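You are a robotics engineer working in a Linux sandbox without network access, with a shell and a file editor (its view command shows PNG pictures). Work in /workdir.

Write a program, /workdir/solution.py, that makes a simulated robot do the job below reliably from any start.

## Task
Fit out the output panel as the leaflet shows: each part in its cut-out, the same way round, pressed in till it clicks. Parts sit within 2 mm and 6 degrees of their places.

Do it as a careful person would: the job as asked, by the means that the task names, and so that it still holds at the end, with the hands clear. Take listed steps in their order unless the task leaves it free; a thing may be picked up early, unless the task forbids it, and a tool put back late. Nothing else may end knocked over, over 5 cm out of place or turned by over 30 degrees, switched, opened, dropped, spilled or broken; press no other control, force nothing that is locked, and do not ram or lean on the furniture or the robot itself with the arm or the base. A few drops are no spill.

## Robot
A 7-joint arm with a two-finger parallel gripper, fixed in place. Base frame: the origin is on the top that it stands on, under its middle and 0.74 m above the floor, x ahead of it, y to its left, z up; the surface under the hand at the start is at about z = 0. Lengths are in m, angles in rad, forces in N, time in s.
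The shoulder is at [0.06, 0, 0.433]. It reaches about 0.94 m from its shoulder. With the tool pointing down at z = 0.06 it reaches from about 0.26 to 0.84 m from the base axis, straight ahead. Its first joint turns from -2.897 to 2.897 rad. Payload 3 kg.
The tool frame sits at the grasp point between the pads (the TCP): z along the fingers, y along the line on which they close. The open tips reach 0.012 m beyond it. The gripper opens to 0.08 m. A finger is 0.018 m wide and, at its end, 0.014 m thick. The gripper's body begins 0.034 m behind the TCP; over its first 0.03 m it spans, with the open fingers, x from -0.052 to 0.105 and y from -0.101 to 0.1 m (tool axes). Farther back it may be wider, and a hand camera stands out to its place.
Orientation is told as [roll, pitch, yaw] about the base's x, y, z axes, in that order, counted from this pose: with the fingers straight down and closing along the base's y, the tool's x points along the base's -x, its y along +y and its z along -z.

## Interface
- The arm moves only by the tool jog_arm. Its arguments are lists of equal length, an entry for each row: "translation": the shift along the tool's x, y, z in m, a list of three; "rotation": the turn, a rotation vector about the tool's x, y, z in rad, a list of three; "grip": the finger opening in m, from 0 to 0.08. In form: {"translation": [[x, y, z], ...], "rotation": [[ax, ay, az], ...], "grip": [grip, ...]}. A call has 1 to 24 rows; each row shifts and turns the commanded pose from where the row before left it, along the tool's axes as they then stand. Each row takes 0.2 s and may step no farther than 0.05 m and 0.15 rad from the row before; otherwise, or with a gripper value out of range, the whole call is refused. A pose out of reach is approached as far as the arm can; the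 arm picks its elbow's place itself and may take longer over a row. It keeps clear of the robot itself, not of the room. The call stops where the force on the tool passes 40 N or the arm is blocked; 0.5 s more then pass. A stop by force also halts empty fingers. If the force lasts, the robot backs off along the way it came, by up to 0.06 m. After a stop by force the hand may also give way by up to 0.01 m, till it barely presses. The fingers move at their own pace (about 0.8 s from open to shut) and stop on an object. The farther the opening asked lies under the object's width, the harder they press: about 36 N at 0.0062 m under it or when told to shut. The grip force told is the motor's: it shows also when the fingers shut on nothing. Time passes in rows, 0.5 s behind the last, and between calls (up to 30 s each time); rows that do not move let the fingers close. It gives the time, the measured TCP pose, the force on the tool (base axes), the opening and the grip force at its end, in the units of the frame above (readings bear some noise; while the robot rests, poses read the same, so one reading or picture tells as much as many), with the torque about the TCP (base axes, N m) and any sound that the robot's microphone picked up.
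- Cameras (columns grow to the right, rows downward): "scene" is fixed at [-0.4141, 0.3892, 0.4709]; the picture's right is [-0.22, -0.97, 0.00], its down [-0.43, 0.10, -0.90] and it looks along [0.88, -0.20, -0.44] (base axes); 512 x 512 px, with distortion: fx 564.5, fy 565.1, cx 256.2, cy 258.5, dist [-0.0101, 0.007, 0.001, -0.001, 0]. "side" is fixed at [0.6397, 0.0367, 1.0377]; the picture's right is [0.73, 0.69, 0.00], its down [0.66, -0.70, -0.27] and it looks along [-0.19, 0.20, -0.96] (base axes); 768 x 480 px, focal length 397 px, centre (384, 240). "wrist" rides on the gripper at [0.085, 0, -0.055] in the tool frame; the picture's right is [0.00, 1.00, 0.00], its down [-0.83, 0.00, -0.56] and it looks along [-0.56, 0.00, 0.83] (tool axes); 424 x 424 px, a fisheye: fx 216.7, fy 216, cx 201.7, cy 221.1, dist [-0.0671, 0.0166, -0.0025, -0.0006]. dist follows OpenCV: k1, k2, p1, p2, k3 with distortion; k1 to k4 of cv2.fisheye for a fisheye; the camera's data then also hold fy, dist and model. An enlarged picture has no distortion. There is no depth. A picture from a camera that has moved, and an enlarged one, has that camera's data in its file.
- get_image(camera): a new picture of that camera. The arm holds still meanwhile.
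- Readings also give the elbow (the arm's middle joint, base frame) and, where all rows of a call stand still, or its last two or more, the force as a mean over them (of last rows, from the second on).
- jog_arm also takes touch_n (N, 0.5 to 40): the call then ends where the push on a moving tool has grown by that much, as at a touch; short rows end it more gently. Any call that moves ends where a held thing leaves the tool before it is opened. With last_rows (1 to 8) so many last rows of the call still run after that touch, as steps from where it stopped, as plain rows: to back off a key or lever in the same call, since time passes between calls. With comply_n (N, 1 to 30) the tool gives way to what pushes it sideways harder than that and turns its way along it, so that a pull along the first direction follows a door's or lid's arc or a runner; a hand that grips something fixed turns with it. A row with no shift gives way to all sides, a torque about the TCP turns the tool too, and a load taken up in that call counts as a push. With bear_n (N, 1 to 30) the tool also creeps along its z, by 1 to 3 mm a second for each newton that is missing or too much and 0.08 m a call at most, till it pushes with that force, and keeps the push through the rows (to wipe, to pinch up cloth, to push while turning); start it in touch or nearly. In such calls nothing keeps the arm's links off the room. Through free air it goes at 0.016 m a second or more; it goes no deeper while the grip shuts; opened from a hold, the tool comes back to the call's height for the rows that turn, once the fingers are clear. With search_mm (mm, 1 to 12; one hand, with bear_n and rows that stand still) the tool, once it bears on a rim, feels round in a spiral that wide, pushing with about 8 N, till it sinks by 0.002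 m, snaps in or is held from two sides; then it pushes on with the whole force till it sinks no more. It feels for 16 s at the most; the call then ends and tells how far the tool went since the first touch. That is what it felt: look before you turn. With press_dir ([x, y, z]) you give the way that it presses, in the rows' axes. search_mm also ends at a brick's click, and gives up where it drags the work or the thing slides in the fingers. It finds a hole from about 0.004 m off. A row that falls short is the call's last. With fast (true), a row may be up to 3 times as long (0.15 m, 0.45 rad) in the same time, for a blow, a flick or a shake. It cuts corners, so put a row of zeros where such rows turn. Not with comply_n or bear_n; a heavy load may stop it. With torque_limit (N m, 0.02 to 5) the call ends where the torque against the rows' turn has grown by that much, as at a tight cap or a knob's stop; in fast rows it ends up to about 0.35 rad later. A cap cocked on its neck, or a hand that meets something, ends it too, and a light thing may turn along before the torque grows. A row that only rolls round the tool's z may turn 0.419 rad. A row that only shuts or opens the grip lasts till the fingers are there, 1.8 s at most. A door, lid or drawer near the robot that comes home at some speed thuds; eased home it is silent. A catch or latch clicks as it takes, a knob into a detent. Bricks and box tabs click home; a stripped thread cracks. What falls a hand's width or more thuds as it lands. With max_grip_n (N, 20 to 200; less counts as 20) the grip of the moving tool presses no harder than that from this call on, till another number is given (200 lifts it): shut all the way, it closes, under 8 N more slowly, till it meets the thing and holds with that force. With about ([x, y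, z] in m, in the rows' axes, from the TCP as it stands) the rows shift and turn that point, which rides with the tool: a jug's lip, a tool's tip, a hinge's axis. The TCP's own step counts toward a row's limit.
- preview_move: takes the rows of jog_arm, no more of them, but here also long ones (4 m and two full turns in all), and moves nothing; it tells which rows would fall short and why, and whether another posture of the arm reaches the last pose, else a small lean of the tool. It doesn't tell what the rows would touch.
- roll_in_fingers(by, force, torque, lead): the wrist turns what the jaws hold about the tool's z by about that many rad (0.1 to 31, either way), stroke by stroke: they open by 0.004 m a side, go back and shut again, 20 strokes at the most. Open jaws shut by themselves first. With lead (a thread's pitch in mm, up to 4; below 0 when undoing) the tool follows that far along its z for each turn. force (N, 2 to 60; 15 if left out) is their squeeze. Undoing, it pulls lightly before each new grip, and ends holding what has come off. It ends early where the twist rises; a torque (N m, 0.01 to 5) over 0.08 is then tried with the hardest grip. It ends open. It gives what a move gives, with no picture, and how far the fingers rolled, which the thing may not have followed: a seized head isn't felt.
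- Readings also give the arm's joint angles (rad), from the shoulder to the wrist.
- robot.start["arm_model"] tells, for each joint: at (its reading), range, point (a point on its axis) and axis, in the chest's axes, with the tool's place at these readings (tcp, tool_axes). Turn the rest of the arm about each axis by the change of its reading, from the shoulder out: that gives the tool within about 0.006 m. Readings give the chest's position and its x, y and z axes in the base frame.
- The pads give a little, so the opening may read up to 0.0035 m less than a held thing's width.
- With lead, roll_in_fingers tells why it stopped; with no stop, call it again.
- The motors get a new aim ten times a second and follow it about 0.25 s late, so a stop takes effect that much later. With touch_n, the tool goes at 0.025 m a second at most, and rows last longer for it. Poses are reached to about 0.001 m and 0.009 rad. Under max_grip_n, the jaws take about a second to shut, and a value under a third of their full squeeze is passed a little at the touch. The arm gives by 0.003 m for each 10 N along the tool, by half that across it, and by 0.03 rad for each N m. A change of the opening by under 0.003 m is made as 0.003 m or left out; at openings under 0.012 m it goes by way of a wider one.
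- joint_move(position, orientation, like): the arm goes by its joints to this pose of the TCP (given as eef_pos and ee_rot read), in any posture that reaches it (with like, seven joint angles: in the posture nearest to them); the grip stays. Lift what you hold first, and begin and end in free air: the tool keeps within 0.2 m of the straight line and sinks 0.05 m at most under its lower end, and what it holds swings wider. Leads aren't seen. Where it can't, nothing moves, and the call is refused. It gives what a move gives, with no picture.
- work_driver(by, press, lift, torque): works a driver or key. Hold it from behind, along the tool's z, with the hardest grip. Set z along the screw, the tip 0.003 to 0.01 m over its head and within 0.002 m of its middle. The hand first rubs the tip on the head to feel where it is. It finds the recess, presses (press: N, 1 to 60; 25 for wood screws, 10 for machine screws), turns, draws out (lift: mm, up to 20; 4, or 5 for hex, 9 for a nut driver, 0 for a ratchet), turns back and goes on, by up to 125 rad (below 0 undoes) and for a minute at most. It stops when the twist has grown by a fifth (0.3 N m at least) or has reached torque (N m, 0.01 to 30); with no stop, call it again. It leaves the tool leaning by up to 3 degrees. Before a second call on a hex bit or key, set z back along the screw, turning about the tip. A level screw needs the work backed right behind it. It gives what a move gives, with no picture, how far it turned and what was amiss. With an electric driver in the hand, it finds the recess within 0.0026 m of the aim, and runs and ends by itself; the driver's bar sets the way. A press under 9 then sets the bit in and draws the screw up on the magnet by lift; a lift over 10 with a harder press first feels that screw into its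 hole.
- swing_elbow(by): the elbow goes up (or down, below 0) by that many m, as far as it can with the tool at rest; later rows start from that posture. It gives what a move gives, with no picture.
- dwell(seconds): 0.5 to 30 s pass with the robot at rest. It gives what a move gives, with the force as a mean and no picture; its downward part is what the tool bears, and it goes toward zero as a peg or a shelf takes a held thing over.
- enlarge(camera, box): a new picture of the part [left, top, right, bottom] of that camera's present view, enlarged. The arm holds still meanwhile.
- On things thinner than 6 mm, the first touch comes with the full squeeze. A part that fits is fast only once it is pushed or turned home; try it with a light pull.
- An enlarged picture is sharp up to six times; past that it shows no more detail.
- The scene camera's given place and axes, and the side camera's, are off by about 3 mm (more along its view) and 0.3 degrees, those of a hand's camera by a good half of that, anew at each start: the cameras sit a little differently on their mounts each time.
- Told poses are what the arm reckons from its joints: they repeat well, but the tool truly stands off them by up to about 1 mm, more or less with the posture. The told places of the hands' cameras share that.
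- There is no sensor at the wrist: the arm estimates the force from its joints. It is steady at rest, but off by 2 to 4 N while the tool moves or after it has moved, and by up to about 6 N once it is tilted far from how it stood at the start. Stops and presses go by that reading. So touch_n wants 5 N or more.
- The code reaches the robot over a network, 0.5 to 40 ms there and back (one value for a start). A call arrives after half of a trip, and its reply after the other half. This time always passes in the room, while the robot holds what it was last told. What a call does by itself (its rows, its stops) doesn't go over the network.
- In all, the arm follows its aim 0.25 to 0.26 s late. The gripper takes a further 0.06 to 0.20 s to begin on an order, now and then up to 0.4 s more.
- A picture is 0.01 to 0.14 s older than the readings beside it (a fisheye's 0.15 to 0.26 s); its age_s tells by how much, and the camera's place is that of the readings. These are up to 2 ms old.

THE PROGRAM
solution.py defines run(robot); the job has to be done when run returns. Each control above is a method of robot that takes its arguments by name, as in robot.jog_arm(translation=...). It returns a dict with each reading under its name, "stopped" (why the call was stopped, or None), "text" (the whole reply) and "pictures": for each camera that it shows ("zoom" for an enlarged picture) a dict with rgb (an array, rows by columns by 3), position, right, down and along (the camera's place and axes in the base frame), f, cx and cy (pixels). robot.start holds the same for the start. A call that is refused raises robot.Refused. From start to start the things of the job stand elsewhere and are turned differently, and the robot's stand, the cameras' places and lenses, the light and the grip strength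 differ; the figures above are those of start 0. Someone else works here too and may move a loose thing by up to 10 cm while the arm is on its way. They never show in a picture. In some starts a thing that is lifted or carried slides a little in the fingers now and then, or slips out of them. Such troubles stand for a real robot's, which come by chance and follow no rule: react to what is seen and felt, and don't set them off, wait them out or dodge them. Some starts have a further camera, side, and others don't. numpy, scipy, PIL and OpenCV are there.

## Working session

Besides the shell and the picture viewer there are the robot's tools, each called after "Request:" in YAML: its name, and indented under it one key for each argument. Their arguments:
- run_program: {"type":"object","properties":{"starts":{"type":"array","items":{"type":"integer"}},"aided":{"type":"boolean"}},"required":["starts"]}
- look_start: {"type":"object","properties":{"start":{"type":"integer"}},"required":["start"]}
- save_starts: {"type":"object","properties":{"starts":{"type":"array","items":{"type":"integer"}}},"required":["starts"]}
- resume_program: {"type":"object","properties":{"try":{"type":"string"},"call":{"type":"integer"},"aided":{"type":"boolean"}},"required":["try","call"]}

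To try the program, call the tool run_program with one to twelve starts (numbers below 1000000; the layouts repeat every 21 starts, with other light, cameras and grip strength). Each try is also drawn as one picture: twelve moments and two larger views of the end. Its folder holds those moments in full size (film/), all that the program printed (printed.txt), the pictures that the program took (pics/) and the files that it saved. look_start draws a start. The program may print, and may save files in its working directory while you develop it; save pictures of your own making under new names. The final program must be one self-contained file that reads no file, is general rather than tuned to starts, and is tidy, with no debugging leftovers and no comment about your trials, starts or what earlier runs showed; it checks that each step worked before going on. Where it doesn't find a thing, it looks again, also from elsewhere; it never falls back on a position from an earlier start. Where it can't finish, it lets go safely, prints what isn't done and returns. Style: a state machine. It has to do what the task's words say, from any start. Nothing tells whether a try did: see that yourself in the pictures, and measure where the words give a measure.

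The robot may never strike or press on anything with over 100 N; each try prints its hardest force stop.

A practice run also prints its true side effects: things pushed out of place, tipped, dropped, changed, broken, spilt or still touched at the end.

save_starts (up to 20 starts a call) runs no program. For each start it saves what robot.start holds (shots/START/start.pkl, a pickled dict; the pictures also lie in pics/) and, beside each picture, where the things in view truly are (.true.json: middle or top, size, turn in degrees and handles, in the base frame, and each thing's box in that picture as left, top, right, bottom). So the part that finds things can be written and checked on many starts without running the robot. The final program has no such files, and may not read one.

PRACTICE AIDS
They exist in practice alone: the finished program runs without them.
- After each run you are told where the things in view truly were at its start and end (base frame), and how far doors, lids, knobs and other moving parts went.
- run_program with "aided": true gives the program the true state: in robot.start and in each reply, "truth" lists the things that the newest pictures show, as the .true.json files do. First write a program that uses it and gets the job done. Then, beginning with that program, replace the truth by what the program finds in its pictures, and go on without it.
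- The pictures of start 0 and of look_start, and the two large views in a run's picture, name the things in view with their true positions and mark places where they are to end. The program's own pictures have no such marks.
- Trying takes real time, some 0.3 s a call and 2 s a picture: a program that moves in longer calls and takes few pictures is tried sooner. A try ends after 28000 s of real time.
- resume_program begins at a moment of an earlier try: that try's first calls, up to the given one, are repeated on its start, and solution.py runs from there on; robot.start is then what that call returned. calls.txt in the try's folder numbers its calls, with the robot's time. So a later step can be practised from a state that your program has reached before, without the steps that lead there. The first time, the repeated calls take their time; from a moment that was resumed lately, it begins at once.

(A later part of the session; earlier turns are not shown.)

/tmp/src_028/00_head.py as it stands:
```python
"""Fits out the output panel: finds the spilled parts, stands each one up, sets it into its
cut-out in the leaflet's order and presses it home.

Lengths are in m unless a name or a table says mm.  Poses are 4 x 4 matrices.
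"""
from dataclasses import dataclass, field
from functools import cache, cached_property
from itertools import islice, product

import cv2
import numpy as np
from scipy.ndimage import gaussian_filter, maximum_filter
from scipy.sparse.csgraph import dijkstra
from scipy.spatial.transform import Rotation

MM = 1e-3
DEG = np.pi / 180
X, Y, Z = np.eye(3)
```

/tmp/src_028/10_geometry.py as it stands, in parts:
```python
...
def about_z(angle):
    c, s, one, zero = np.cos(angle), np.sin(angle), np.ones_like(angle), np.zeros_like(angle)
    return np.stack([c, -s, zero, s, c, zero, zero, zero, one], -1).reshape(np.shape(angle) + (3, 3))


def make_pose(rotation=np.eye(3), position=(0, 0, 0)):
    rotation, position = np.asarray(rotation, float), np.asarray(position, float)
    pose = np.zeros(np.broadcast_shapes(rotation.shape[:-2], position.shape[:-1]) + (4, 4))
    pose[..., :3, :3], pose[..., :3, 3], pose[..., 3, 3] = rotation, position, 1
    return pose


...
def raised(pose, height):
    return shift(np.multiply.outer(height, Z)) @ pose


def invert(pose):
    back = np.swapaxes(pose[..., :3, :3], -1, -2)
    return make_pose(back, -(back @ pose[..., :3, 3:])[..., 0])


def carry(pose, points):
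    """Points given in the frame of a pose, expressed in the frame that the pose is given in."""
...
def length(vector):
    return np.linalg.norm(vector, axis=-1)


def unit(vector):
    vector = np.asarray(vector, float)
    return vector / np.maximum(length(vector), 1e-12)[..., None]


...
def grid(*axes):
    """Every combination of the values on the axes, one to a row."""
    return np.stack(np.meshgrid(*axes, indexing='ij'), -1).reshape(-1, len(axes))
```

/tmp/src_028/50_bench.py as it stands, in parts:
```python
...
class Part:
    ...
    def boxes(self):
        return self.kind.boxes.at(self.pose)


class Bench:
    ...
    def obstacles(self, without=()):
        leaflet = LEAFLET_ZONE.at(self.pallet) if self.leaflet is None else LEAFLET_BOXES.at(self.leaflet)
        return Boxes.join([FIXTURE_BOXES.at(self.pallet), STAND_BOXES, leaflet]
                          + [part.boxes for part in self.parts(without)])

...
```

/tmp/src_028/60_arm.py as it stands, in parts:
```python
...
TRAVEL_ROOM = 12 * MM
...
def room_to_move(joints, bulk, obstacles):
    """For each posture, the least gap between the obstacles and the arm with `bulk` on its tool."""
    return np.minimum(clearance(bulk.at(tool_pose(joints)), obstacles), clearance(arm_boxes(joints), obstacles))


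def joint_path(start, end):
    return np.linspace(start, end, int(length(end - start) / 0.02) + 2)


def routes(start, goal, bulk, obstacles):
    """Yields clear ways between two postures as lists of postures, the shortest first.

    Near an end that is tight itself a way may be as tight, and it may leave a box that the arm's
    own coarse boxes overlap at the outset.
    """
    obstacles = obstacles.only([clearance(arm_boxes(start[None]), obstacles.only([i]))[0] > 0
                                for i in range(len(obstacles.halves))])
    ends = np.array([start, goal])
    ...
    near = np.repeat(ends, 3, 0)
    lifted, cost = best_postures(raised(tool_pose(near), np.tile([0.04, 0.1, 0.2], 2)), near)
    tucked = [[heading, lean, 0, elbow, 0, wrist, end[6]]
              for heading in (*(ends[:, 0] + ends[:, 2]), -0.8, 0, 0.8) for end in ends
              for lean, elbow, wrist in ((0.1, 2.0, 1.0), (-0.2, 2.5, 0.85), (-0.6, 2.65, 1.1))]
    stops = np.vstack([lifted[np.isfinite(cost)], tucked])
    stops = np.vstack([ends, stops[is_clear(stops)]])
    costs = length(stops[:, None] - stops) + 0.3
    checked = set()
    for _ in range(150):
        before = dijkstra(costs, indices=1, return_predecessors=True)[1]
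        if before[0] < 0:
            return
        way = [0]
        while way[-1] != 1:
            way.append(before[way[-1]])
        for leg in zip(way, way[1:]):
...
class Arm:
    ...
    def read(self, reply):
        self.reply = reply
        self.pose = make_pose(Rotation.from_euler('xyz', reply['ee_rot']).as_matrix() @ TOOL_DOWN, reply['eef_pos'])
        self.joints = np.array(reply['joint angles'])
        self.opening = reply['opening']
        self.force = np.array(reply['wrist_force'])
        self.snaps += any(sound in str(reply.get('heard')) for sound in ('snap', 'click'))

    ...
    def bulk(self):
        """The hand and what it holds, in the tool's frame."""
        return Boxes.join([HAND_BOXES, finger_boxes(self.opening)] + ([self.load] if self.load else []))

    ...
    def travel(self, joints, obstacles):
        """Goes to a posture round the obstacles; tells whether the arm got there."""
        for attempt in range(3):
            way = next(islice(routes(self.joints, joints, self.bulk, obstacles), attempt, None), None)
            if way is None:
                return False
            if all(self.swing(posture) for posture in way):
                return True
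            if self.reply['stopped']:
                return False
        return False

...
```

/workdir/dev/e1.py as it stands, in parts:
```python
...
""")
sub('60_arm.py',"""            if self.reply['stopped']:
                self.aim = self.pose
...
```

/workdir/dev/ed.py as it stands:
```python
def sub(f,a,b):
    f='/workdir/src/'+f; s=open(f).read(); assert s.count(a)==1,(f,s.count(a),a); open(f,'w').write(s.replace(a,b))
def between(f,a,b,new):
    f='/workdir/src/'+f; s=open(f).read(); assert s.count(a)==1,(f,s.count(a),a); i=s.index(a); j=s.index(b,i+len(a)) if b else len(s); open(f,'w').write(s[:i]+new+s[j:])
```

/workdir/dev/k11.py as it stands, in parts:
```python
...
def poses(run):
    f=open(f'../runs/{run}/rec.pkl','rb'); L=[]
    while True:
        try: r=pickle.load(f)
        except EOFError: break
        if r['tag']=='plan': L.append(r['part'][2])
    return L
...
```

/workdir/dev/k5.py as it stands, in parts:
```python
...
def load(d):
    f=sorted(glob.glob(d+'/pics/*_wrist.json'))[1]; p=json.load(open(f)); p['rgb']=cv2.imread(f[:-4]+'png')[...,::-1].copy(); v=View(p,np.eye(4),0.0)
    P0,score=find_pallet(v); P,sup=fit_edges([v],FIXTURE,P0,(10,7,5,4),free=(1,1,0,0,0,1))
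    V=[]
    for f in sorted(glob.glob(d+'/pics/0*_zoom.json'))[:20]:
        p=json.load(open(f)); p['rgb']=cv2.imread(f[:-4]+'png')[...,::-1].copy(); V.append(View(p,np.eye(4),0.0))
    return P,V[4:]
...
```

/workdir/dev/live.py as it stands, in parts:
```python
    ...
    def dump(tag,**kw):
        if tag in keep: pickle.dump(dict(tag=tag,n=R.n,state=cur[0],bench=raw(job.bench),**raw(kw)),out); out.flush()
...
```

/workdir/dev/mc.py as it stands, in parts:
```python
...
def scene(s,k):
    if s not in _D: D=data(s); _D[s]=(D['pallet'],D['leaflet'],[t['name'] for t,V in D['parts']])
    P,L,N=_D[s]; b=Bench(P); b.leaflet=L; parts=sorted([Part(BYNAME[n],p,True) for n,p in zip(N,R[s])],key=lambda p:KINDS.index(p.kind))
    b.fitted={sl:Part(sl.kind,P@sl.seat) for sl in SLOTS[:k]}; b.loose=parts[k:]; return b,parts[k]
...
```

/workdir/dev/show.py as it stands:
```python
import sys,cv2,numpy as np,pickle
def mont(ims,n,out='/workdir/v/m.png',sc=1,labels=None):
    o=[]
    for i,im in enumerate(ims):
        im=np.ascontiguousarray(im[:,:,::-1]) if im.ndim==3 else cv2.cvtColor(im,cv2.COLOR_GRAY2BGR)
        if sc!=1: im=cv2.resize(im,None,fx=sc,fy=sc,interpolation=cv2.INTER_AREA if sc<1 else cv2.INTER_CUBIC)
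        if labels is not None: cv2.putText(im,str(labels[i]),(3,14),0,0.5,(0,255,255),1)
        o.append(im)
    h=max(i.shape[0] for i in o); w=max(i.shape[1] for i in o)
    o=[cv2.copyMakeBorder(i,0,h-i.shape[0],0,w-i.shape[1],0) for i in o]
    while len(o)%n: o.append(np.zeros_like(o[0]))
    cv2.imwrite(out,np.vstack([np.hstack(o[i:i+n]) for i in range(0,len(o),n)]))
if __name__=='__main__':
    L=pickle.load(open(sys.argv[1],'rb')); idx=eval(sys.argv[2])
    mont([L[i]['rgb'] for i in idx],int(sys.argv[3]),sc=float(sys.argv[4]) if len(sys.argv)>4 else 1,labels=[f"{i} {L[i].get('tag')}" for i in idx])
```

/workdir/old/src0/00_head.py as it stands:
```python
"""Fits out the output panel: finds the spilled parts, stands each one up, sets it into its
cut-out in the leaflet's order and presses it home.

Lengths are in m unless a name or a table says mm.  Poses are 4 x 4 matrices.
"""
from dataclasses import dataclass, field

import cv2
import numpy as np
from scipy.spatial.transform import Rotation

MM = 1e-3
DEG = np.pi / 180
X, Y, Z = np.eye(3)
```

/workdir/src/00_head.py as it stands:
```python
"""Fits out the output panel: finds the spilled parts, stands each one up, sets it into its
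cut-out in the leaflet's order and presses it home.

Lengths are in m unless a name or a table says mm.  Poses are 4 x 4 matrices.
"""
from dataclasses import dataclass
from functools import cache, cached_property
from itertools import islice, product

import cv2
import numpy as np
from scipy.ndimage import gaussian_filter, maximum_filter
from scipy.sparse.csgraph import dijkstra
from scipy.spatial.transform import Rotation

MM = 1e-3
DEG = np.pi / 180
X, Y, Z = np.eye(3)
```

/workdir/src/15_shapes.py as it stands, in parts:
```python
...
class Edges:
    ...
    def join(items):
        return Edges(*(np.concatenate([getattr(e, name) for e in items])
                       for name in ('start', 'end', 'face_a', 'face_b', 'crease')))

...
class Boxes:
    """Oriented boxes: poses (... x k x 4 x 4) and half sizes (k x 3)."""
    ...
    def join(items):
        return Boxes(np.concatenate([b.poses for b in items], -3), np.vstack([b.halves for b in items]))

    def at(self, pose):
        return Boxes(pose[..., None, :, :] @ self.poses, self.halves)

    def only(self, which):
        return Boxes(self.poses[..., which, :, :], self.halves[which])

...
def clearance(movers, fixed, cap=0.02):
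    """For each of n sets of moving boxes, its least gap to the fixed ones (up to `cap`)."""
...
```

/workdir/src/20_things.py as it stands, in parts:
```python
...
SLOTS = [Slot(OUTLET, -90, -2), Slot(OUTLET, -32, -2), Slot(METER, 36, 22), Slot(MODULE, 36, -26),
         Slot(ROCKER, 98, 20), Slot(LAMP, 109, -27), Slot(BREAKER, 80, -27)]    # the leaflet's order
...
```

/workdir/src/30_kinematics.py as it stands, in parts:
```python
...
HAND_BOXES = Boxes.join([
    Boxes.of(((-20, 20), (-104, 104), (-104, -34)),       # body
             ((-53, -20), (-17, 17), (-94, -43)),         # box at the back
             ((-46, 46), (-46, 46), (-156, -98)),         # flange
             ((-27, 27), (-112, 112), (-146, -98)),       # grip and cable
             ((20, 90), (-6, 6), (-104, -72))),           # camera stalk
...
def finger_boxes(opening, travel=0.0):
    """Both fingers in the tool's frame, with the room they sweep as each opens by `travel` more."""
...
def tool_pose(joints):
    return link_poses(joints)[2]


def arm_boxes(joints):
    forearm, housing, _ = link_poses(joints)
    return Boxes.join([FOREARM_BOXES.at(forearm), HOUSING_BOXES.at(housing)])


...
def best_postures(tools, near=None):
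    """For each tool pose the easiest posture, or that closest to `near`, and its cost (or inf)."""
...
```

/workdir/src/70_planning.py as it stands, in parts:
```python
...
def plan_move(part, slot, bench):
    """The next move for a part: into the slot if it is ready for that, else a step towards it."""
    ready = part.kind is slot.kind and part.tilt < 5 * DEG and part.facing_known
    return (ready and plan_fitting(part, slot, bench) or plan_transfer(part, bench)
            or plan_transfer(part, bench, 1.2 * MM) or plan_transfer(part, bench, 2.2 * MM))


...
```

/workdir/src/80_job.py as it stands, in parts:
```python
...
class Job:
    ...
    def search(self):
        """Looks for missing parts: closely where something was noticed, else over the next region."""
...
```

View /workdir/v/a.png

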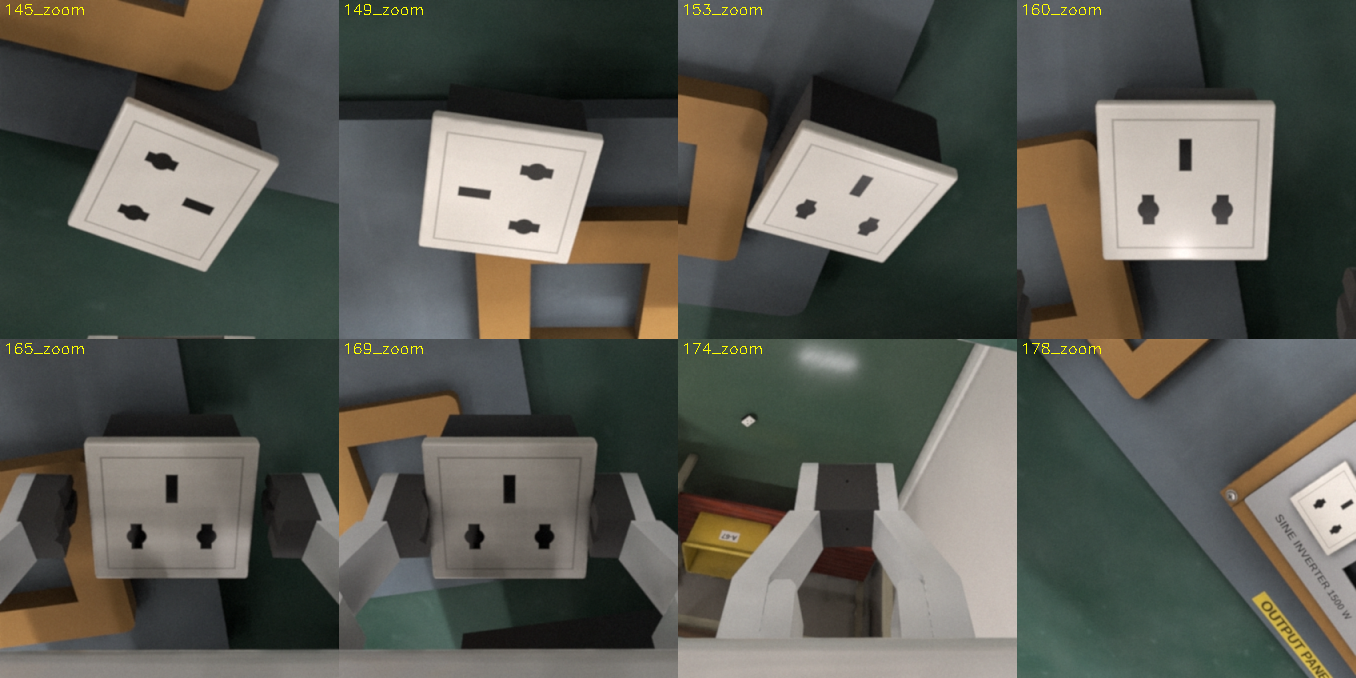

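```bash
cd /workdir && cat dev/rec.py; grep -n "joint_move" runs/043_start172/log.txt | head -8 | cut -c1-330; grep -l "LOSE" runs/*/log.txt | wc -l; grep -B6 -A1 "  LOSE" runs/03[0-7]*/log.txt | cut -c1-330 | head -40
```

```text
import pickle,time
class Rec:
    """Logs every call of the robot."""
    def __init__(s,robot):
        s.robot=robot; s.start=robot.start; s.Refused=robot.Refused; s.f=open('log.txt','w',buffering=1); s.t0=time.time(); s.n=0; s.truth=robot.start.get('truth')
    def log(s,*a): print(*a,file=s.f)
    def __getattr__(s,name):
        def call(**kw):
            t=time.time(); s.n+=1
            short={k:v for k,v in kw.items() if k not in('translation','rotation','grip','like','position','orientation')}
            if 'grip' in kw: short['n']=len(kw['grip']); short['g']=round(kw['grip'][-1],4)
            try: r=getattr(s.robot,name)(**kw)
            except s.Refused as e: s.log(f'  #{s.n} {name} REFUSED {e}',kw); raise
            if r.get('truth'): s.truth=r['truth']
            ex={k:v for k,v in r.items() if k not in('text','pictures','truth','time_s','eef_pos','ee_rot','wrist_force','wrist_torque','opening','grasp_force','joint angles','elbow','chest position','chest axes',"joints allow a turn about the tool's z of") and v is not None}
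            dq=f" dq={max(abs(a-b) for a,b in zip(kw['like'],r['joint angles'])):.2f} q={[round(x,2) for x in r['joint angles']]}" if 'like' in kw else ''
            if name not in('dwell','enlarge') or ex: s.log(f"  #{s.n} {name} t={r.get('time_s')} real={t-s.t0:.0f}+{time.time()-t:.1f} {short} {r.get('eef_pos')} F={r.get('wrist_force')} op={r.get('opening')}{dq}",ex or '')
            return r
        return call
9:  #4 joint_move t=6.3 real=2+2.0 {} [0.5685, 0.0232, 0.4816] F=[1.4, 0.6, 0.7] op=0.0 dq=0.02 q=[0.18, -0.18, -0.13, 2.15, 0.0, 1.11, -0.48] 
13:  #8 joint_move t=11.7 real=6+2.1 {} [0.7112, 0.0598, 0.4811] F=[2.3, -0.9, 0.3] op=0.0 dq=0.04 q=[0.11, 0.35, -0.02, 1.45, 0.01, 1.4, -3.06] 
19:  #12 joint_move t=15.3 real=10+1.3 {} [0.5262, -0.0934, 0.1956] F=[1.7, -0.4, 0.6] op=0.0 dq=0.01 q=[-0.26, 0.31, 0.06, 2.3, -0.0, 0.77, -3.08] 
23:  #16 joint_move t=21.0 real=13+2.3 {} [0.5056, -0.0842, 0.1984] F=[0.4, 0.6, -0.9] op=0.0 dq=0.05 q=[-0.12, 0.19, -0.07, 2.54, 0.02, 0.42, -0.2] 
27:  #20 joint_move t=26.0 real=17+1.9 {} [0.4966, -0.1475, 0.1849] F=[2.1, 0.6, 0.5] op=0.0 dq=0.03 q=[-0.62, 0.33, 0.18, 2.36, 0.55, 0.76, -2.47] 
31:  #24 joint_move t=28.6 real=20+0.8 {} [0.4939, -0.0768, 0.1984] F=[1.8, -0.6, 0.4] op=0.0 dq=0.02 q=[-0.1, 0.16, -0.07, 2.6, -0.01, 0.37, -1.99] 
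245:  #28 joint_move t=35.9 real=27+3.0 {} [0.3584, 0.0957, 0.3209] F=[1.0, -0.2, 0.6] op=0.0 dq=0.02 q=[0.34, -0.55, -0.04, 2.91, -0.01, 0.83, -2.82] 
251:  #34 joint_move t=39.3 real=32+1.2 {} [0.3158, 0.3258, 0.222] F=[1.6, -0.3, 0.8] op=0.0 dq=0.05 q=[0.99, 0.34, 0.06, 2.21, -0.38, 1.29, -3.42] 
28
runs/031_start138/log.txt-  #59 dwell t=356.9 real=65+0.5 {'seconds': 0.5} [0.2004, 0.1557, 0.0984] F=[0.1, 2.0, -1.1] op=0.0 {'mean force': [0.07, 1.93, -1.08]}
runs/031_start138/log.txt-  #60 enlarge t=None real=66+0.4 {'camera': 'wrist', 'box': [147, 165, 258, 275]} None F=None op=None {'3.61 times; it has an f, cx and cy of its own': ''}
runs/031_start138/log.txt-  #61 joint_move t=358.7 real=66+1.0 {} [0.2637, 0.0812, 0.1264] F=[-0.5, 1.6, 0.6] op=0.0 dq=0.07 q=[0.79, 0.18, -0.4, 2.94, 0.72, 0.53, -3.21] 
runs/031_start138/log.txt-  #62 dwell t=359.7 real=67+0.5 {'seconds': 0.5} [0.2636, 0.0813, 0.1263] F=[-0.4, 1.6, 0.5] op=0.0 {'mean force': [-0.47, 1.63, 0.5]}
runs/031_start138/log.txt-  #63 enlarge t=None real=68+0.4 {'camera': 'wrist', 'box': [161, 177, 247, 264]} None F=None op=None {'4.69 times; it has an f, cx and cy of its own': ''}
runs/031_start138/log.txt-     found 4 views [] left [array([-232., -153.,   24.])] 0.6s
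runs/031_start138/log.txt:     LOSE
runs/031_start138/log.txt-== choose real=69 #63 outlet(-199.9,-179.3,16.8 t0)
--
runs/031_start138/log.txt-  #203 dwell t=539.8 real=217+0.5 {'seconds': 0.5} [0.2014, 0.1562, 0.0971] F=[-0.5, 0.2, 1.5] op=0.0 {'mean force': [-0.51, 0.22, 1.53]}
runs/031_start138/log.txt-  #204 enlarge t=None real=217+0.4 {'camera': 'wrist', 'box': [148, 165, 259, 275]} None F=None op=None {'3.61 times; it has an f, cx and cy of its own': ''}
runs/031_start138/log.txt-  #205 joint_move t=541.0 real=218+0.6 {} [0.2111, 0.1423, 0.0971] F=[-1.8, 1.7, 2.0] op=0.0 dq=0.05 q=[0.72, 0.29, 0.04, 2.94, 0.26, 0.36, -3.18] 
runs/031_start138/log.txt-  #206 dwell t=542.0 real=218+0.5 {'seconds': 0.5} [0.2112, 0.1422, 0.097] F=[-1.5, 1.8, 2.3] op=0.0 {'mean force': [-1.59, 1.69, 2.29]}
runs/031_start138/log.txt-  #207 enlarge t=None real=219+0.4 {'camera': 'wrist', 'box': [148, 164, 260, 275]} None F=None op=None {'3.58 times; it has an f, cx and cy of its own': ''}
runs/031_start138/log.txt-     found 4 views [] left [array([-231., -152.,   17.])] 0.9s
runs/031_start138/log.txt:     LOSE
runs/031_start138/log.txt-== choose real=220 #207 outlet(-198.6,-179.5,16.2 t3)
--
runs/031_start138/log.txt-  #311 joint_move t=674.9 real=326+1.2 {} [0.3706, 0.32, 0.3563] F=[-1.6, -0.7, -0.6] op=0.0 dq=0.07 q=[0.73, -0.2, 0.07, 2.5, 0.02, 0.85, -3.14] 
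runs/031_start138/log.txt-  #312 joint_move t=677.4 real=327+1.3 {} [0.458, 0.2253, 0.1879] F=[0.2, -1.5, -1.2] op=0.0 dq=0.02 q=[0.53, 0.24, -0.1, 2.56, -1.16, 0.19, -1.81] 
runs/031_start138/log.txt-  #313 joint_move t=680.6 real=329+1.8 {} [0.2102, 0.086, 0.0976] F=[0.4, 2.2, 1.7] op=0.0 dq=0.04 q=[0.39, 0.66, -0.32, 2.63, -2.28, -0.46, -0.53] 
runs/031_start138/log.txt-  #314 dwell t=681.6 real=330+0.7 {'seconds': 0.5} [0.2103, 0.086, 0.0976] F=[0.5, 2.3, 1.6] op=0.0 {'mean force': [0.49, 2.26, 1.67]}
runs/031_start138/log.txt-  #315 enlarge t=None real=331+0.3 {'camera': 'wrist', 'box': [148, 164, 259, 277]} None F=None op=None {'3.53 times; it has an f, cx and cy of its own': ''}
runs/031_start138/log.txt-     found 4 views [] left [] 0.2s
runs/031_start138/log.txt:     LOSE
runs/031_start138/log.txt-== choose real=332 #315 outlet(-245.1,-149.2,15.7 t2?)
--
runs/031_start138/log.txt-  #367 joint_move t=739.4 real=380+2.8 {} [0.6397, 0.0613, 0.4121] F=[-0.9, -2.0, -1.2] op=0.0452 dq=0.03 q=[0.13, 0.1, -0.03, 2.0, 0.01, 0.99, 0.31] 
runs/031_start138/log.txt-  #368 joint_move t=740.9 real=383+1.5 {} [0.594, 0.0798, 0.2354] F=[-3.3, 2.6, -1.0] op=0.019 dq=0.40 q=[0.01, 0.46, 0.09, 1.92, 0.12, 1.17, 0.32] {'stopped': 'the held thing left the tool; the commanded pose is now the measured one', 'heard': 'thud'}
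runs/031_start138/log.txt-  #369 dwell t=741.9 real=384+0.6 {'seconds': 0.5} [0.5957, 0.0796, 0.2405] F=[0.7, 1.2, 0.6] op=0.0 {'mean force': [0.42, 1.26, 0.85]}
runs/031_start138/log.txt-  #370 enlarge t=None real=385+0.4 {'camera': 'wrist', 'box': [127, 180, 280, 339]} None F=None op=None {'2.25 times; it has an f, cx and cy of its own': ''}
runs/031_start138/log.txt-     fit phand [ 0.64 -1.41  0.94  0.59  1.37  1.97] sup=0.18
runs/031_start138/log.txt-  #371 joint_move t=744.3 real=386+1.4 {} [0.493, 0.1167, 0.0897] F=[-0.2, 1.8, 4.1] op=0.0 dq=0.00 q=[-0.09, 0.86, 0.19, 1.82, 0.27, 1.37, 0.32] 
runs/031_start138/log.txt:     LOSE
runs/031_start138/log.txt-== choose real=387 #371 outlet(233.1,-208.0,217.9 t36)
--
runs/033_start127/log.txt-  #61 enlarge t=None real=69+0.4 {'camera': 'wrist', 'box': [157, 179, 242, 264]} None F=None op=None {'4.81 times; it has an f, cx and cy of its own': ''}
runs/033_start127/log.txt-  #62 joint_move t=662.6 real=69+1.0 {} [0.7574, 0.3641, 0.2094] F=[0.4, 2.7, 1.2] op=0.0 dq=0.01 q=[0.5, 1.07, -0.02, 0.95, 0.01, 1.11, 1.0] 
runs/033_start127/log.txt-  #63 joint_move t=663.7 real=70+0.7 {} [0.7576, 0.364, 0.1096] F=[-0.1, 1.9, 1.1] op=0.0 dq=0.01 q=[0.49, 1.28, -0.02, 0.83, 0.01, 1.02, 1.0] 
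runs/033_start127/log.txt-  #64 dwell t=664.7 real=71+0.5 {'seconds': 0.5} [0.7573, 0.3639, 0.1092] F=[-0.4, 2.6, 0.8] op=0.0 {'mean force': [-0.36, 2.52, 0.8]}
```

```bash
cd /workdir/dev && export OMP_NUM_THREADS=1 && cat > c1.py <<'E'
from lib import *
import re,glob
rows=[];spd=[];slips=[]
for f in sorted(glob.glob('/workdir/runs/0[123][0-9]_*/log.txt')+glob.glob('/workdir/runs/04*/log.txt')):
    st='';prev=None;path=[];tprev=None
    for l in open(f):
        if l.startswith('=='):
            if st=='carry_over' and len(path)>1: rows.append((f[14:26],np.array(path)))
            st=l.split()[1]; path=[prev] if prev is not None else []
        m=re.search(r'#\d+ (\w+) t=([\d.]+) .*?\} \[([-\d., e]+)\] F',l)
        if m:
            p=np.array(eval(m[3])); t=float(m[2])
            if st=='carry_over' and m[1]=='joint_move':
                path.append(p)
                if tprev and lastjm: spd.append((length(p-prev),t-tprev,np.abs(np.array(eval(re.search(r'q=(\[.*?\])',l)[1]))-q).max()))
            if 'left the tool' in l: slips.append((f[14:26],st,m[1],p))
            lastjm=m[1]=='joint_move'
            if lastjm:
                mm=re.search(r' q=(\[.*?\])',l); q=np.array(eval(mm[1])) if mm else np.zeros(7)
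            prev=p;tprev=t
print(len(rows)); H=np.array([p[:,2].max() for f,p in rows]); L=np.array([length(np.diff(p,axis=0)).sum() for f,p in rows]); D=np.array([length(p[0]-p[-1]) for f,p in rows])
print('height',np.percentile(H,[25,50,75,90,95,99]).round(2),'len',np.percentile(L,[25,50,75,90,95,99]).round(2),'direct',np.percentile(D,[25,50,75,90]).round(2),'legs',np.bincount([len(p)-1 for f,p in rows]))
print('high share',(H>.3).mean(),(H>.2).mean())
s=np.array(spd); 
for lo,hi in((0,.2),(.2,.4),(.4,.7),(.7,1.2),(1.2,2),(2,3),(3,6)):
    k=(s[:,2]>lo)&(s[:,2]<=hi); print(lo,hi,k.sum(),s[k].mean(0).round(2))
for x in slips: print(*x)
E
python c1.py
```

```text
1047
height [0.12 0.13 0.13 0.2  0.31 0.41] len [0.16 0.21 0.33 0.47 0.69 0.96] direct [0.14 0.19 0.26 0.34] legs [  0 722 193  95  28   8   0   1]
high share 0.054441260744985676 0.09551098376313276
0 0.2 48 [0.04 0.91 0.11]
0.2 0.4 38 [0.12 1.17 0.27]
0.4 0.7 57 [0.17 1.61 0.56]
0.7 1.2 134 [0.23 2.13 0.92]
1.2 2 110 [0.27 3.03 1.52]
2 3 36 [0.25 4.44 2.34]
3 6 21 [0.35 5.67 3.31]
014_start45/ carry_over joint_move [0.602 0.233 0.113]
015_start51/ grip jog_arm [0.295 0.075 0.085]
015_start62/ grip jog_arm [0.581 0.283 0.095]
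018_start74/ grip jog_arm [0.641 0.142 0.058]
022_start87/ carry_over joint_move [0.277 0.357 0.169]
022_start87/ set_down jog_arm [0.525 0.006 0.053]
022_start87/ carry_over joint_move [0.542 0.078 0.085]
022_start89/ carry_over joint_move [0.326 0.336 0.079]
022_start89/ carry_over joint_move [0.379 0.306 0.078]
022_start89/ grip jog_arm [0.382 0.302 0.056]
022_start89/ grip jog_arm [0.393 0.29  0.076]
022_start91/ carry_over joint_move [0.486 0.125 0.087]
023_start96/ carry_over joint_move [0.522 0.121 0.084]
023_start97/ set_down jog_arm [ 0.003 -0.438  0.05 ]
028_start107 grip jog_arm [ 0.758 -0.386  0.073]
028_start108 carry_over joint_move [0.192 0.286 0.107]
028_start110 grip jog_arm [0.206 0.241 0.076]
028_start110 carry_over joint_move [0.366 0.307 0.157]
028_start113 carry_over joint_move [0.541 0.152 0.123]
031_start138 carry_over joint_move [0.594 0.08  0.235]
037_start129 carry_over joint_move [0.497 0.072 0.092]
037_start140 carry_over joint_move [0.613 0.051 0.082]
037_start140 carry_over joint_move [0.713 0.289 0.103]
037_start140 set_down jog_arm [ 0.509 -0.05   0.057]
037_start141 carry_over joint_move [0.462 0.098 0.088]
037_start143 carry_over joint_move [0.527 0.063 0.088]
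037_start149 carry_over joint_move [0.345 0.024 0.106]
040_start159 grip jog_arm [0.203 0.096 0.055]
041_start159 carry_over joint_move [0.325 0.077 0.051]
```

```bash
cd /workdir/dev && export OMP_NUM_THREADS=1 OPENBLAS_NUM_THREADS=1 && cat > c2.py <<'E'
"""collects carries: python c2.py 0|1"""
from lib import *
import mc
R=pickle.load(open('poses.pkl','rb'))
def settle(kind,goal):
    up=goal[2,:3]
    if up[2]>0.9: return make_pose(about_z(np.arctan2(goal[1,0],goal[0,0])),goal[:3,3]*[1,1,0]+Z*carry(goal,kind.shape.corners)[:,2].min())
    return goal
out=[]
def note(s,b,part,m):
    hold=invert(m.grasp.poses[0]); bulk=Boxes.join([HAND_BOXES,finger_boxes(m.grasp.widths[0]),part.kind.boxes.at(hold)])
    ob=b.obstacles([part]); out.append((s,part.kind.name,bool(m.placing.slot),m.pick.joints,m.placing.station.joints,dict(bulk.__dict__),dict(ob.__dict__),b.pallet))
w=int(sys.argv[1])
for s in list(R)[w::2]:
    b,_=mc.scene(s,0)
    for part,slot in zip(list(b.loose),SLOTS):
        for step in range(4):
            m=plan_move(part,slot,b); note(s,b,part,m)
            if m.placing.slot: break
            part.pose=settle(part.kind,m.placing.goal)
        b.loose.remove(part); b.fitted[slot]=Part(slot.kind,b.pallet@slot.seat)
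C=pickle.load(open('mc.pkl','rb'))
for s,k,p in C[w:240:2]:
    b,part=mc.scene(s,k); part.pose=p; m=plan_move(part,SLOTS[k],b)
    if m: note(s,b,part,m)
pickle.dump(out,open(f'carries{w}.pkl','wb')); print(len(out))
E
(timeout 570 python c2.py 0 & timeout 570 python c2.py 1; wait); sed -n 1,75p ../src/15_shapes.py; cat lib.py | head -30
```

```text
243
242
# ---------------------------------------------------------------------------------------------
# Shapes for seeing, boxes for keeping clear
# ---------------------------------------------------------------------------------------------

def polygon(corners, z):
    """A ring of corners in m from counter-clockwise ones in mm; z may hold one height per corner."""
    return np.c_[corners, np.broadcast_to(z, len(corners))] * MM


def rectangle(width, depth, z, x=0.0, y=0.0):
    return polygon(np.array([[-1, -1], [1, -1], [1, 1], [-1, 1]]) * [width / 2, depth / 2] + [x, y], z)


def circle(diameter, z, x=0.0, y=0.0, sides=24):
    a = np.arange(sides) * 2 * np.pi / sides
    return polygon(np.c_[x + diameter / 2 * np.cos(a), y + diameter / 2 * np.sin(a)], z)


def outline(size, z, inset=0.0, x=0.0, y=0.0):
    """A circle for a size of one number, a rectangle for one of two."""
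    return (circle if len(size) == 1 else rectangle)(*(s - 2 * inset for s in size), z, x, y)


def ring_normal(ring):
    return unit(np.cross(ring[1] - ring[0], ring[2] - ring[1]))


@dataclass
class Edges:
    """Straight edges with the normals of the two faces that meet in each.

    An edge shows as an outline where just one face is turned to the camera; a crease also shows
    where both are.
    """
    start: np.ndarray
    end: np.ndarray
    face_a: np.ndarray
    face_b: np.ndarray
    crease: np.ndarray

    @staticmethod
    def join(items):
        return Edges(*(np.concatenate([getattr(e, name) for e in items])
                       for name in ('start', 'end', 'face_a', 'face_b', 'crease')))

    @staticmethod
    def loop(ring, face_a, face_b, crease):
        return Edges(ring, np.roll(ring, -1, 0), np.broadcast_to(face_a, ring.shape),
                     np.broadcast_to(face_b, ring.shape), np.full(len(ring), crease))

    @staticmethod
    def printed(ring):
        """The border of a flat mark on a face."""
        return Edges.loop(ring, ring_normal(ring), ring_normal(ring), True)

    @staticmethod
    def opening(ring, depth):
        """The upper and lower rim of a cut-out in a level sheet."""
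        wall = unit(np.cross(Z, np.roll(ring, -1, 0) - ring))
        return Edges.join([Edges.loop(ring, Z, wall, False),
                           Edges.loop(ring - depth * Z, -Z, wall, False)])


class Block:
    """A convex solid through a stack of rings, all of one material."""

    def __init__(self, material, *rings):
        self.material = material
        rings = np.array(rings)
        self.corners = rings.reshape(-1, 3)
        low, high = rings[:-1], rings[1:]
        sides = unit(np.cross(np.roll(high, -1, 1) - low, high - np.roll(low, -1, 1)))
        bottom, top = -ring_normal(rings[0]), ring_normal(rings[-1])
        self.normals = np.vstack([bottom, sides.reshape(-1, 3), top])
        self.offsets = (self.normals @ self.corners.T).max(1)
import sys,glob,pickle,time,json,os
sys.path.insert(0,'/workdir/dev')
from show import mont
for _f in sorted(glob.glob('/workdir/src/*.py')): exec(compile(open(_f).read(),_f,'exec'))
np.set_printoptions(suppress=True,precision=3,linewidth=170)
def draw(v,items,im=None,gamma=0.7):
    if im is None: im=(255*(v.rgb/255.)**gamma).astype(np.uint8)
    for sh,pose,col in items:
        idx=sh.visible_samples(carry(invert(pose),v.eye)); u=v.project(carry(pose,sh.samples[idx])); u=np.round(u[v.contains(u,1)]).astype(int)
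        im[u[:,1],u[:,0]]=col
        if sh.radius>0.1: im[u[:,1]+1,u[:,0]]=col; im[u[:,1],u[:,0]+1]=col
    return im
def truth(s):
    d={}
    for f in glob.glob(f'/workdir/shots/{s}/pics/*.true.json'):
        for t in json.load(open(f))['things']: d[(t['name'],tuple(t['centre']))]=t
    return list(d.values())
def tpose(t,z=0): return make_pose(about_z(t['yaw']*DEG),[*t['centre'][:2],z])
def cook(x):
    if isinstance(x,tuple) and len(x)==2 and isinstance(x[0],str) and x[0]=='view':
        v=View.__new__(View); v.__dict__.update(x[1]); return v
    if isinstance(x,dict): return {k:cook(v) for k,v in x.items()}
    if isinstance(x,list): return [cook(v) for v in x]
    return x
def data(s): return cook(pickle.load(open(sorted(glob.glob(f'/workdir/runs/*_start{s}/data.pkl'))[-1],'rb')))
def wire(im,v,B,col):
    for P,h in zip(B.poses,B.halves):
        c=np.array([[i,j,k] for i in(-1,1) for j in (-1,1) for k in (-1,1)])*h
        for a in range(8):
            for b in (1,2,4):
```

```bash
cd /workdir/dev && export OMP_NUM_THREADS=1 OPENBLAS_NUM_THREADS=1 && sed -n 150,216p ../src/15_shapes.py; cat > c3.py <<'E'
from lib import *
C=pickle.load(open('carries0.pkl','rb'))+pickle.load(open('carries1.pkl','rb'))
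def B(d): b=Boxes.__new__(Boxes); b.__dict__.update(d); return b
def measure(way,q0):
    Q=np.vstack([joint_path(a,b) for a,b in zip([q0,*way],way)]); T=tool_pose(Q)[:,:3,3]
    return T[:,2].max(),length(np.diff(T,axis=0)).sum(),length(np.diff(Q,axis=0)).sum(),T
if __name__=='__main__':
    res=[]
    for i,(s,name,fit,q0,q1,bulk,ob,P) in enumerate(C):
        t=time.time(); way=next(routes(q0,q1,B(bulk),B(ob),*([True] if len(sys.argv)>1 else [])),None); t=time.time()-t
        if way is None: print(i,s,name,'NO WAY'); continue
        h,l,dq,T=measure(way,q0); py=carry(invert(P),T)[:,1].min(); res.append((h,l,dq,t,py,len(way)))
        if h>.22 or l>.65: print(i,s,name.split()[-1],'F' if fit else 'T',f'h{h:.2f} l{l:.2f} legs{len(way)} py{py:.2f} {t:.1f}s',T[0].round(2),T[-1].round(2),(q1-q0).round(1))
    r=np.array(res); print(len(r),'h>.2',(r[:,0]>.2).mean(),'h>.3',(r[:,0]>.3).mean(),'mean',r.mean(0),'max',r.max(0))
E
python c3.py
```

```text
        facing_b = np.sum(self.edges.face_b[self.sample_edge] * sight, 1)
        border = (facing_a > 0) != (facing_b > 0)
        crease = self.edges.crease[self.sample_edge] & (np.minimum(facing_a, facing_b) > 0.15)
        index = np.flatnonzero((border | crease) & (np.abs(np.sum(self.tangents * sight, 1)) < 0.95))
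        return index[~self.hides(eye, self.samples[index])]


@dataclass
class Boxes:
    """Oriented boxes: poses (... x k x 4 x 4) and half sizes (k x 3)."""
    poses: np.ndarray
    halves: np.ndarray

    @staticmethod
    def of(*ranges):
        """Boxes along the axes, each from its three ranges in mm."""
        ranges = np.array(ranges, float) * MM
        return Boxes(shift(ranges.mean(2)), np.abs(ranges[..., 1] - ranges[..., 0]) / 2)

    @staticmethod
    def around(blocks):
        return Boxes.of(*(np.c_[b.corners.min(0), b.corners.max(0)] / MM for b in blocks))

    @staticmethod
    def join(items):
        return Boxes(np.concatenate([b.poses for b in items], -3), np.vstack([b.halves for b in items]))

    def at(self, pose):
        return Boxes(pose[..., None, :, :] @ self.poses, self.halves)

    def only(self, which):
        return Boxes(self.poses[..., which, :, :], self.halves[which])

    def grown(self, by):
        return Boxes(self.poses, self.halves + by)

    def as_screen(self):
        """The boxes as a shape that only blocks the view."""
        rings = [(carry(pose, rectangle(2 * x, 2 * y, -z)), carry(pose, rectangle(2 * x, 2 * y, z)))
                 for pose, (x, y, z) in zip(self.poses, self.halves / MM)]
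        return Shape([Block(UNKNOWN, *pair) for pair in rings], spacing=10.0)


def clearance(movers, fixed, cap=0.02):
    """For each of n sets of moving boxes, its least gap to the fixed ones (up to `cap`)."""
    back = invert(fixed.poses)
    middles = np.einsum('fij,nkj->nkfi', back[:, :3], movers.poses[..., :, 3], optimize=True)
    outside = length(np.maximum(np.abs(middles) - fixed.halves, 0))
    n, k, f = np.nonzero(outside < length(movers.halves)[:, None] + cap)
    axes, offset = back[f, :3, :3] @ movers.poses[n, k, :3, :3], middles[n, k, f]
    a, b, size = fixed.halves[f], movers.halves[k], np.abs(axes)
    gap = np.full(len(n), -np.inf)
    for apart in (np.abs(offset) - a - np.einsum('pij,pj->pi', size, b),
                  np.abs(np.einsum('pij,pi->pj', axes, offset)) - b - np.einsum('pij,pi->pj', size, a)):
        gap = np.maximum(gap, length(np.maximum(apart, 0)) + np.minimum(apart.max(1), 0))
    near = np.flatnonzero(gap < cap)
    axes, size, offset, a, b = axes[near], size[near], offset[near], a[near], b[near]
    for i, j, k in ((0, 1, 2), (1, 2, 0), (2, 0, 1)):
        reach = (a[:, j, None] * size[:, k] + a[:, k, None] * size[:, j]
                 + np.roll(b, -1, 1) * np.roll(size[:, i], -2, 1)
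                 + np.roll(b, -2, 1) * np.roll(size[:, i], -1, 1))
        apart = np.abs(offset[:, k, None] * axes[:, j] - offset[:, j, None] * axes[:, k]) - reach
        norm = np.sqrt(np.maximum(1 - axes[:, i] ** 2, 0))
        gap[near] = np.maximum(gap[near], np.where(norm > 0.02, apart / np.maximum(norm, 0.02), -1).max(1))
    least = np.full(len(movers.poses), cap)
    np.minimum.at(least, n, gap)
    return least
20 3 switch T h0.41 l0.84 legs2 py-0.27 0.1s [0.62 0.12 0.09] [0.49 0.07 0.09] [ 1.1 -0.7 -0.9  0.   0.2  0.8 -4.2]
40 8 outlet T h0.29 l0.59 legs2 py-0.24 0.1s [ 0.35 -0.02  0.09] [ 0.51 -0.03  0.09] [ 1.6 -0.3 -0.7 -0.6  0.3  0.6 -3.9]
46 8 switch T h0.29 l0.80 legs2 py-0.09 0.1s [0.86 0.15 0.09] [0.33 0.05 0.09] [-0.4 -0.8 -0.3  1.6  1.3  0.3  3.5]
47 8 switch T h0.36 l0.96 legs2 py-0.17 0.1s [0.32 0.07 0.1 ] [ 0.52 -0.03  0.09] [-1.9  0.2  0.7 -1.2 -0.7  1.5 -1.3]
61 10 switch T h0.29 l0.52 legs2 py-0.26 0.1s [0.51 0.04 0.08] [0.49 0.12 0.09] [ 1.4 -0.6 -0.7 -0.4  0.7  0.9 -4.4]
73 12 module T h0.41 l0.89 legs2 py-0.36 0.1s [0.48 0.04 0.08] [0.49 0.12 0.09] [ 1.2 -0.1 -0.6 -0.9  0.7  1.9  1.8]
83 14 outlet T h0.36 l0.93 legs3 py-0.17 0.5s [0.21 0.38 0.08] [0.51 0.02 0.09] [-1.3  0.2 -0.1 -0.5  1.   0.6  3.5]
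116 18 lamp T h0.41 l0.91 legs2 py-0.46 0.0s [ 0.49 -0.1   0.08] [ 0.51 -0.03  0.09] [ 0.9  0.  -0.5 -0.8  0.7  1.8  1.2]
119 18 breaker T h0.41 l0.78 legs2 py-0.22 0.0s [ 0.5  -0.08  0.08] [ 0.51 -0.03  0.09] [-1.1  0.1  0.7 -0.8 -0.1  1.6 -0.7]
156 9 outlet F h0.29 l0.53 legs2 py-0.00 0.0s [0.24 0.36 0.09] [0.42 0.19 0.13] [-1.  -0.2  0.2 -0.1 -0.8  0.5  1.5]
158 2 switch T h0.19 l0.65 legs2 py-0.24 0.0s [ 0.81 -0.34  0.09] [ 0.32 -0.39  0.09] [-0.6 -0.4  0.1  0.6  0.5  1.1 -0.7]
173 17 outlet T h0.28 l0.97 legs2 py-0.24 0.1s [-0.01  0.49  0.08] [0.49 0.05 0.09] [-1.9 -0.1  0.2  0.1  0.4  0.1  0.6]
196 11 outlet F h0.36 l0.68 legs2 py-0.17 0.1s [0.29 0.12 0.09] [0.37 0.29 0.13] [ 1.3 -0.1 -0.7 -0.1  2.5 -0.2 -1.5]
197 6 switch T h0.29 l0.62 legs3 py0.08 0.1s [0.61 0.28 0.09] [0.27 0.27 0.11] [ 0.4 -0.4  0.2  0.8 -0.2 -0.  -2.6]
200 8 meter T h0.29 l0.73 legs2 py-0.17 0.1s [0.83 0.31 0.09] [ 0.51 -0.03  0.09] [-0.1 -0.8 -0.6  1.2  0.8  0.2  3.5]
202 14 module T h0.28 l0.82 legs2 py-0.19 0.1s [0.85 0.04 0.08] [0.33 0.11 0.1 ] [-0.7 -0.6  0.4  1.6  0.8  0.3  2.8]
205 14 mains outlet NO WAY
215 18 outlet F h0.29 l0.60 legs2 py-0.00 0.1s [0.18 0.31 0.09] [0.47 0.14 0.12] [-0.9 -0.   0.  -0.3  0.   0.3  0.1]
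233 9 outlet F h0.36 l0.67 legs2 py-0.00 0.1s [0.21 0.37 0.09] [0.42 0.19 0.12] [-0.7 -0.1 -0.   0.   0.   0.1 -2.6]
243 2 outlet F h0.36 l0.73 legs2 py-0.00 0.0s [0.27 0.1  0.1 ] [ 0.39 -0.12  0.12] [-0.1 -0.1 -0.3 -0.   2.  -0.1  0.8]
247 2 module T h0.41 l1.09 legs3 py-0.23 0.4s [ 0.31 -0.36  0.09] [ 0.36 -0.33  0.09] [-1.7 -0.5  1.1 -0.8 -2.5  0.8  1.3]
249 2 switch T h0.29 l0.46 legs2 py-0.04 0.1s [ 0.76 -0.39  0.09] [ 0.62 -0.4   0.1 ] [-0.8 -0.1  0.7  0.2  1.2  0.6 -0.5]
250 2 switch T h0.31 l0.59 legs2 py-0.17 0.0s [ 0.64 -0.38  0.11] [ 0.37 -0.34  0.09] [-1.1 -0.4  0.9  0.4 -0.1  0.4 -1.7]
266 4 lamp T h0.30 l0.59 legs2 py-0.22 0.1s [ 0.39 -0.3   0.08] [ 0.59 -0.33  0.1 ] [-0.9  0.5  0.7 -1.4  0.4  1.6 -0.7]
307 11 breaker T h0.31 l0.55 legs2 py-0.22 0.0s [0.49 0.07 0.08] [0.59 0.18 0.11] [-1.2  0.2  0.9 -0.9  0.4  1.3 -0.7]
322 15 outlet T h0.19 l0.67 legs3 py-0.26 0.1s [0.2  0.45 0.09] [0.5  0.02 0.09] [-1.4  0.3  0.1 -0.5  0.   0.9  3.3]
339 17 module T h0.29 l0.66 legs2 py-0.23 0.1s [0.58 0.43 0.09] [0.5  0.06 0.09] [-0.7  0.   0.2 -0.3 -0.3  1.8 -0.3]
362 19 breaker T h0.41 l0.86 legs2 py-0.29 0.1s [0.49 0.07 0.08] [0.59 0.18 0.11] [-1.4 -0.3  0.9 -0.8  0.2  1.1 -1.2]
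383 3 outlet F h0.29 l0.50 legs2 py-0.00 0.0s [0.23 0.43 0.09] [0.37 0.24 0.12] [-0.2 -0.2 -0.2  0.3  0.5 -0.   1.1]
399 21 meter T h0.29 l0.58 legs2 py-0.17 0.0s [0.77 0.25 0.09] [0.51 0.12 0.09] [-0.3 -0.2  0.1  0.2  0.3  1.3  0.5]
430 19 switch F h0.29 l0.53 legs2 py0.02 0.1s [0.66 0.47 0.09] [0.5  0.31 0.13] [ 0.8 -0.5 -0.8  1.1  0.6 -0.4  3.7]
432 17 module T h0.28 l0.72 legs2 py-0.23 0.0s [0.62 0.48 0.08] [0.49 0.06 0.09] [-0.7 -0.1  0.2  0.1 -0.1  1.6 -0.5]
439 1 outlet F h0.29 l0.55 legs2 py-0.00 0.0s [0.22 0.41 0.09] [0.42 0.19 0.12] [-0.7 -0.2 -0.   0.2 -0.   0.  -0.7]
452 1 outlet T h0.41 l1.11 legs2 py-0.19 0.1s [0.14 0.26 0.07] [0.52 0.02 0.09] [-1.5  0.2  0.1 -0.6  0.3  0.4  0.2]
458 14 outlet T h0.36 l0.77 legs2 py-0.16 0.2s [0.25 0.39 0.11] [0.53 0.02 0.09] [-0.8  0.1 -0.1 -0.4 -2.5 -0.3 -3. ]
459 12 outlet T h0.13 l0.72 legs2 py-0.17 0.0s [-0.08  0.3   0.09] [0.46 0.12 0.09] [-1.2 -0.  -0.3 -0.1  2.3  0.2  0.9]
464 15 outlet T h0.18 l0.75 legs2 py-0.27 0.1s [0.1  0.48 0.08] [0.49 0.02 0.09] [-1.5  0.1 -0.1 -0.2  1.8  0.2 -2.8]
470 20 outlet F h0.29 l0.54 legs2 py-0.00 0.0s [0.13 0.48 0.09] [0.31 0.29 0.13] [-0.3 -0.2 -0.   0.4  0.8 -0.4 -1.3]
475 18 outlet F h0.22 l0.50 legs3 py-0.00 0.0s [0.19 0.3  0.09] [0.47 0.14 0.12] [-0.8 -0.   0.  -0.3  0.   0.3 -2.2]
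480 15 outlet T h0.19 l0.76 legs2 py-0.26 0.1s [0.11 0.5  0.09] [0.5  0.02 0.09] [-1.6 -0.  -0.  -0.1  2.1 -0.2 -2.9]
484 h>.2 0.08264462809917356 h>.3 0.03305785123966942 mean [ 0.139  0.304  2.307  0.031 -0.144  1.331] max [0.413 1.113 5.912 0.477 0.078 3.   ]
```

```bash
cd /workdir/dev && export OMP_NUM_THREADS=1 OPENBLAS_NUM_THREADS=1 && cp -r ../src /workdir/old/src_042 && python - <<'E'
from ed import *
between('60_arm.py','def routes(start, goal, bulk, obstacles):','    checked = set()','''def high_stops(ends):
    """Postures to go by that lie over the ends of a move or high above the bench, and their tolls."""
    near = np.repeat(ends, 3, 0)
    lifted, cost = best_postures(raised(tool_pose(near), np.tile([0.04, 0.1, 0.2], 2)), near)
    tucked = [[heading, lean, 0, elbow, 0, wrist, end[6]]
              for heading in (*(ends[:, 0] + ends[:, 2]), -0.8, 0, 0.8) for end in ends
              for lean, elbow, wrist in ((0.1, 2.0, 1.0), (-0.2, 2.5, 0.85), (-0.6, 2.65, 1.1))]
    stops = np.vstack([lifted[np.isfinite(cost)], tucked])
    return stops, np.zeros(len(stops))


def low_stops(ends):
    """Postures to go by from which a part that slips does not fall far, and their tolls."""
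    share, outward, height = grid(np.linspace(0, 1, 5), [-0.06, 0, 0.07, 0.15], [0.12, 0.15, 0.19]).T
    near = ends[0] + np.outer(share, ends[1] - ends[0])
    tools, places = tool_pose(near), tool_pose(ends)[:, :3, 3] * (1 - Z)
    places = places[0] + np.outer(share, places[1] - places[0])
    tools[:, :3, 3] = places + outward[:, None] * unit(places) + np.outer(height, Z)
    stops, cost = best_postures(tools, near)
    return stops[np.isfinite(cost)], (10 * (height - 0.1) + 2 * np.abs(outward))[np.isfinite(cost)]


def routes(start, goal, bulk, obstacles, stops_for):
    """Yields clear ways between two postures as lists of postures, the shortest first.

    Near an end that is tight itself a way may be as tight, and it may leave a box that the arm's
    own coarse boxes overlap at the outset.
    """
    obstacles = obstacles.only([clearance(arm_boxes(start[None]), obstacles.only([i]))[0] > 0
                                for i in range(len(obstacles.halves))])
    ends = np.array([start, goal])
    end_room = room_to_move(ends, bulk, obstacles)

    def is_clear(path):
        needed = (end_room - 2 * MM + 0.04 * length(path[:, None] - ends)).min(1)
        return room_to_move(path, bulk, obstacles) >= np.minimum(needed, TRAVEL_ROOM)

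    stops, tolls = stops_for(ends)
    free = is_clear(stops)
    stops = np.vstack([ends, stops[free]])
    costs = length(stops[:, None] - stops) + 0.3 + np.r_[0, 0, tolls[free]]
''')
sub('60_arm.py','''        """Goes to a posture round the obstacles; tells whether the arm got there."""
        for attempt in range(3):
            way = next(islice(routes(self.joints, joints, self.bulk, obstacles), attempt, None), None)
''','''        """Goes to a posture round the obstacles, low down with a load; tells whether the arm got there."""
        low_tries = 2 if self.load else 0
        for attempt in range(low_tries + 3):
            low, high = (routes(self.joints, joints, self.bulk, obstacles, stops) for stops in (low_stops, high_stops))
            way = next(islice(chain(islice(low, low_tries), high), attempt, None), None)
''')
sub('00_head.py','from itertools import islice, product','from itertools import chain, islice, product')
s=open('c3.py').read()
s=s.replace("way=next(routes(q0,q1,B(bulk),B(ob),*([True] if len(sys.argv)>1 else [])),None)","way=next(chain(*(routes(q0,q1,B(bulk),B(ob),f) for f in (low_stops,high_stops))),None)")
open('c3.py','w').write(s)
E
python c3.py
```

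```text
173 17 outlet T h0.19 l0.84 legs3 py-0.24 0.5s [-0.01  0.49  0.08] [0.49 0.05 0.09] [-1.9 -0.1  0.2  0.1  0.4  0.1  0.6]
205 14 mains outlet NO WAY
459 12 outlet T h0.12 l0.71 legs2 py-0.17 0.0s [-0.08  0.3   0.09] [0.46 0.12 0.09] [-1.2 -0.  -0.3 -0.1  2.3  0.2  0.9]
484 h>.2 0.0 h>.3 0.0 mean [ 0.117  0.257  2.227  0.033 -0.141  1.322] max [0.19  0.839 5.109 0.458 0.054 3.   ]
```

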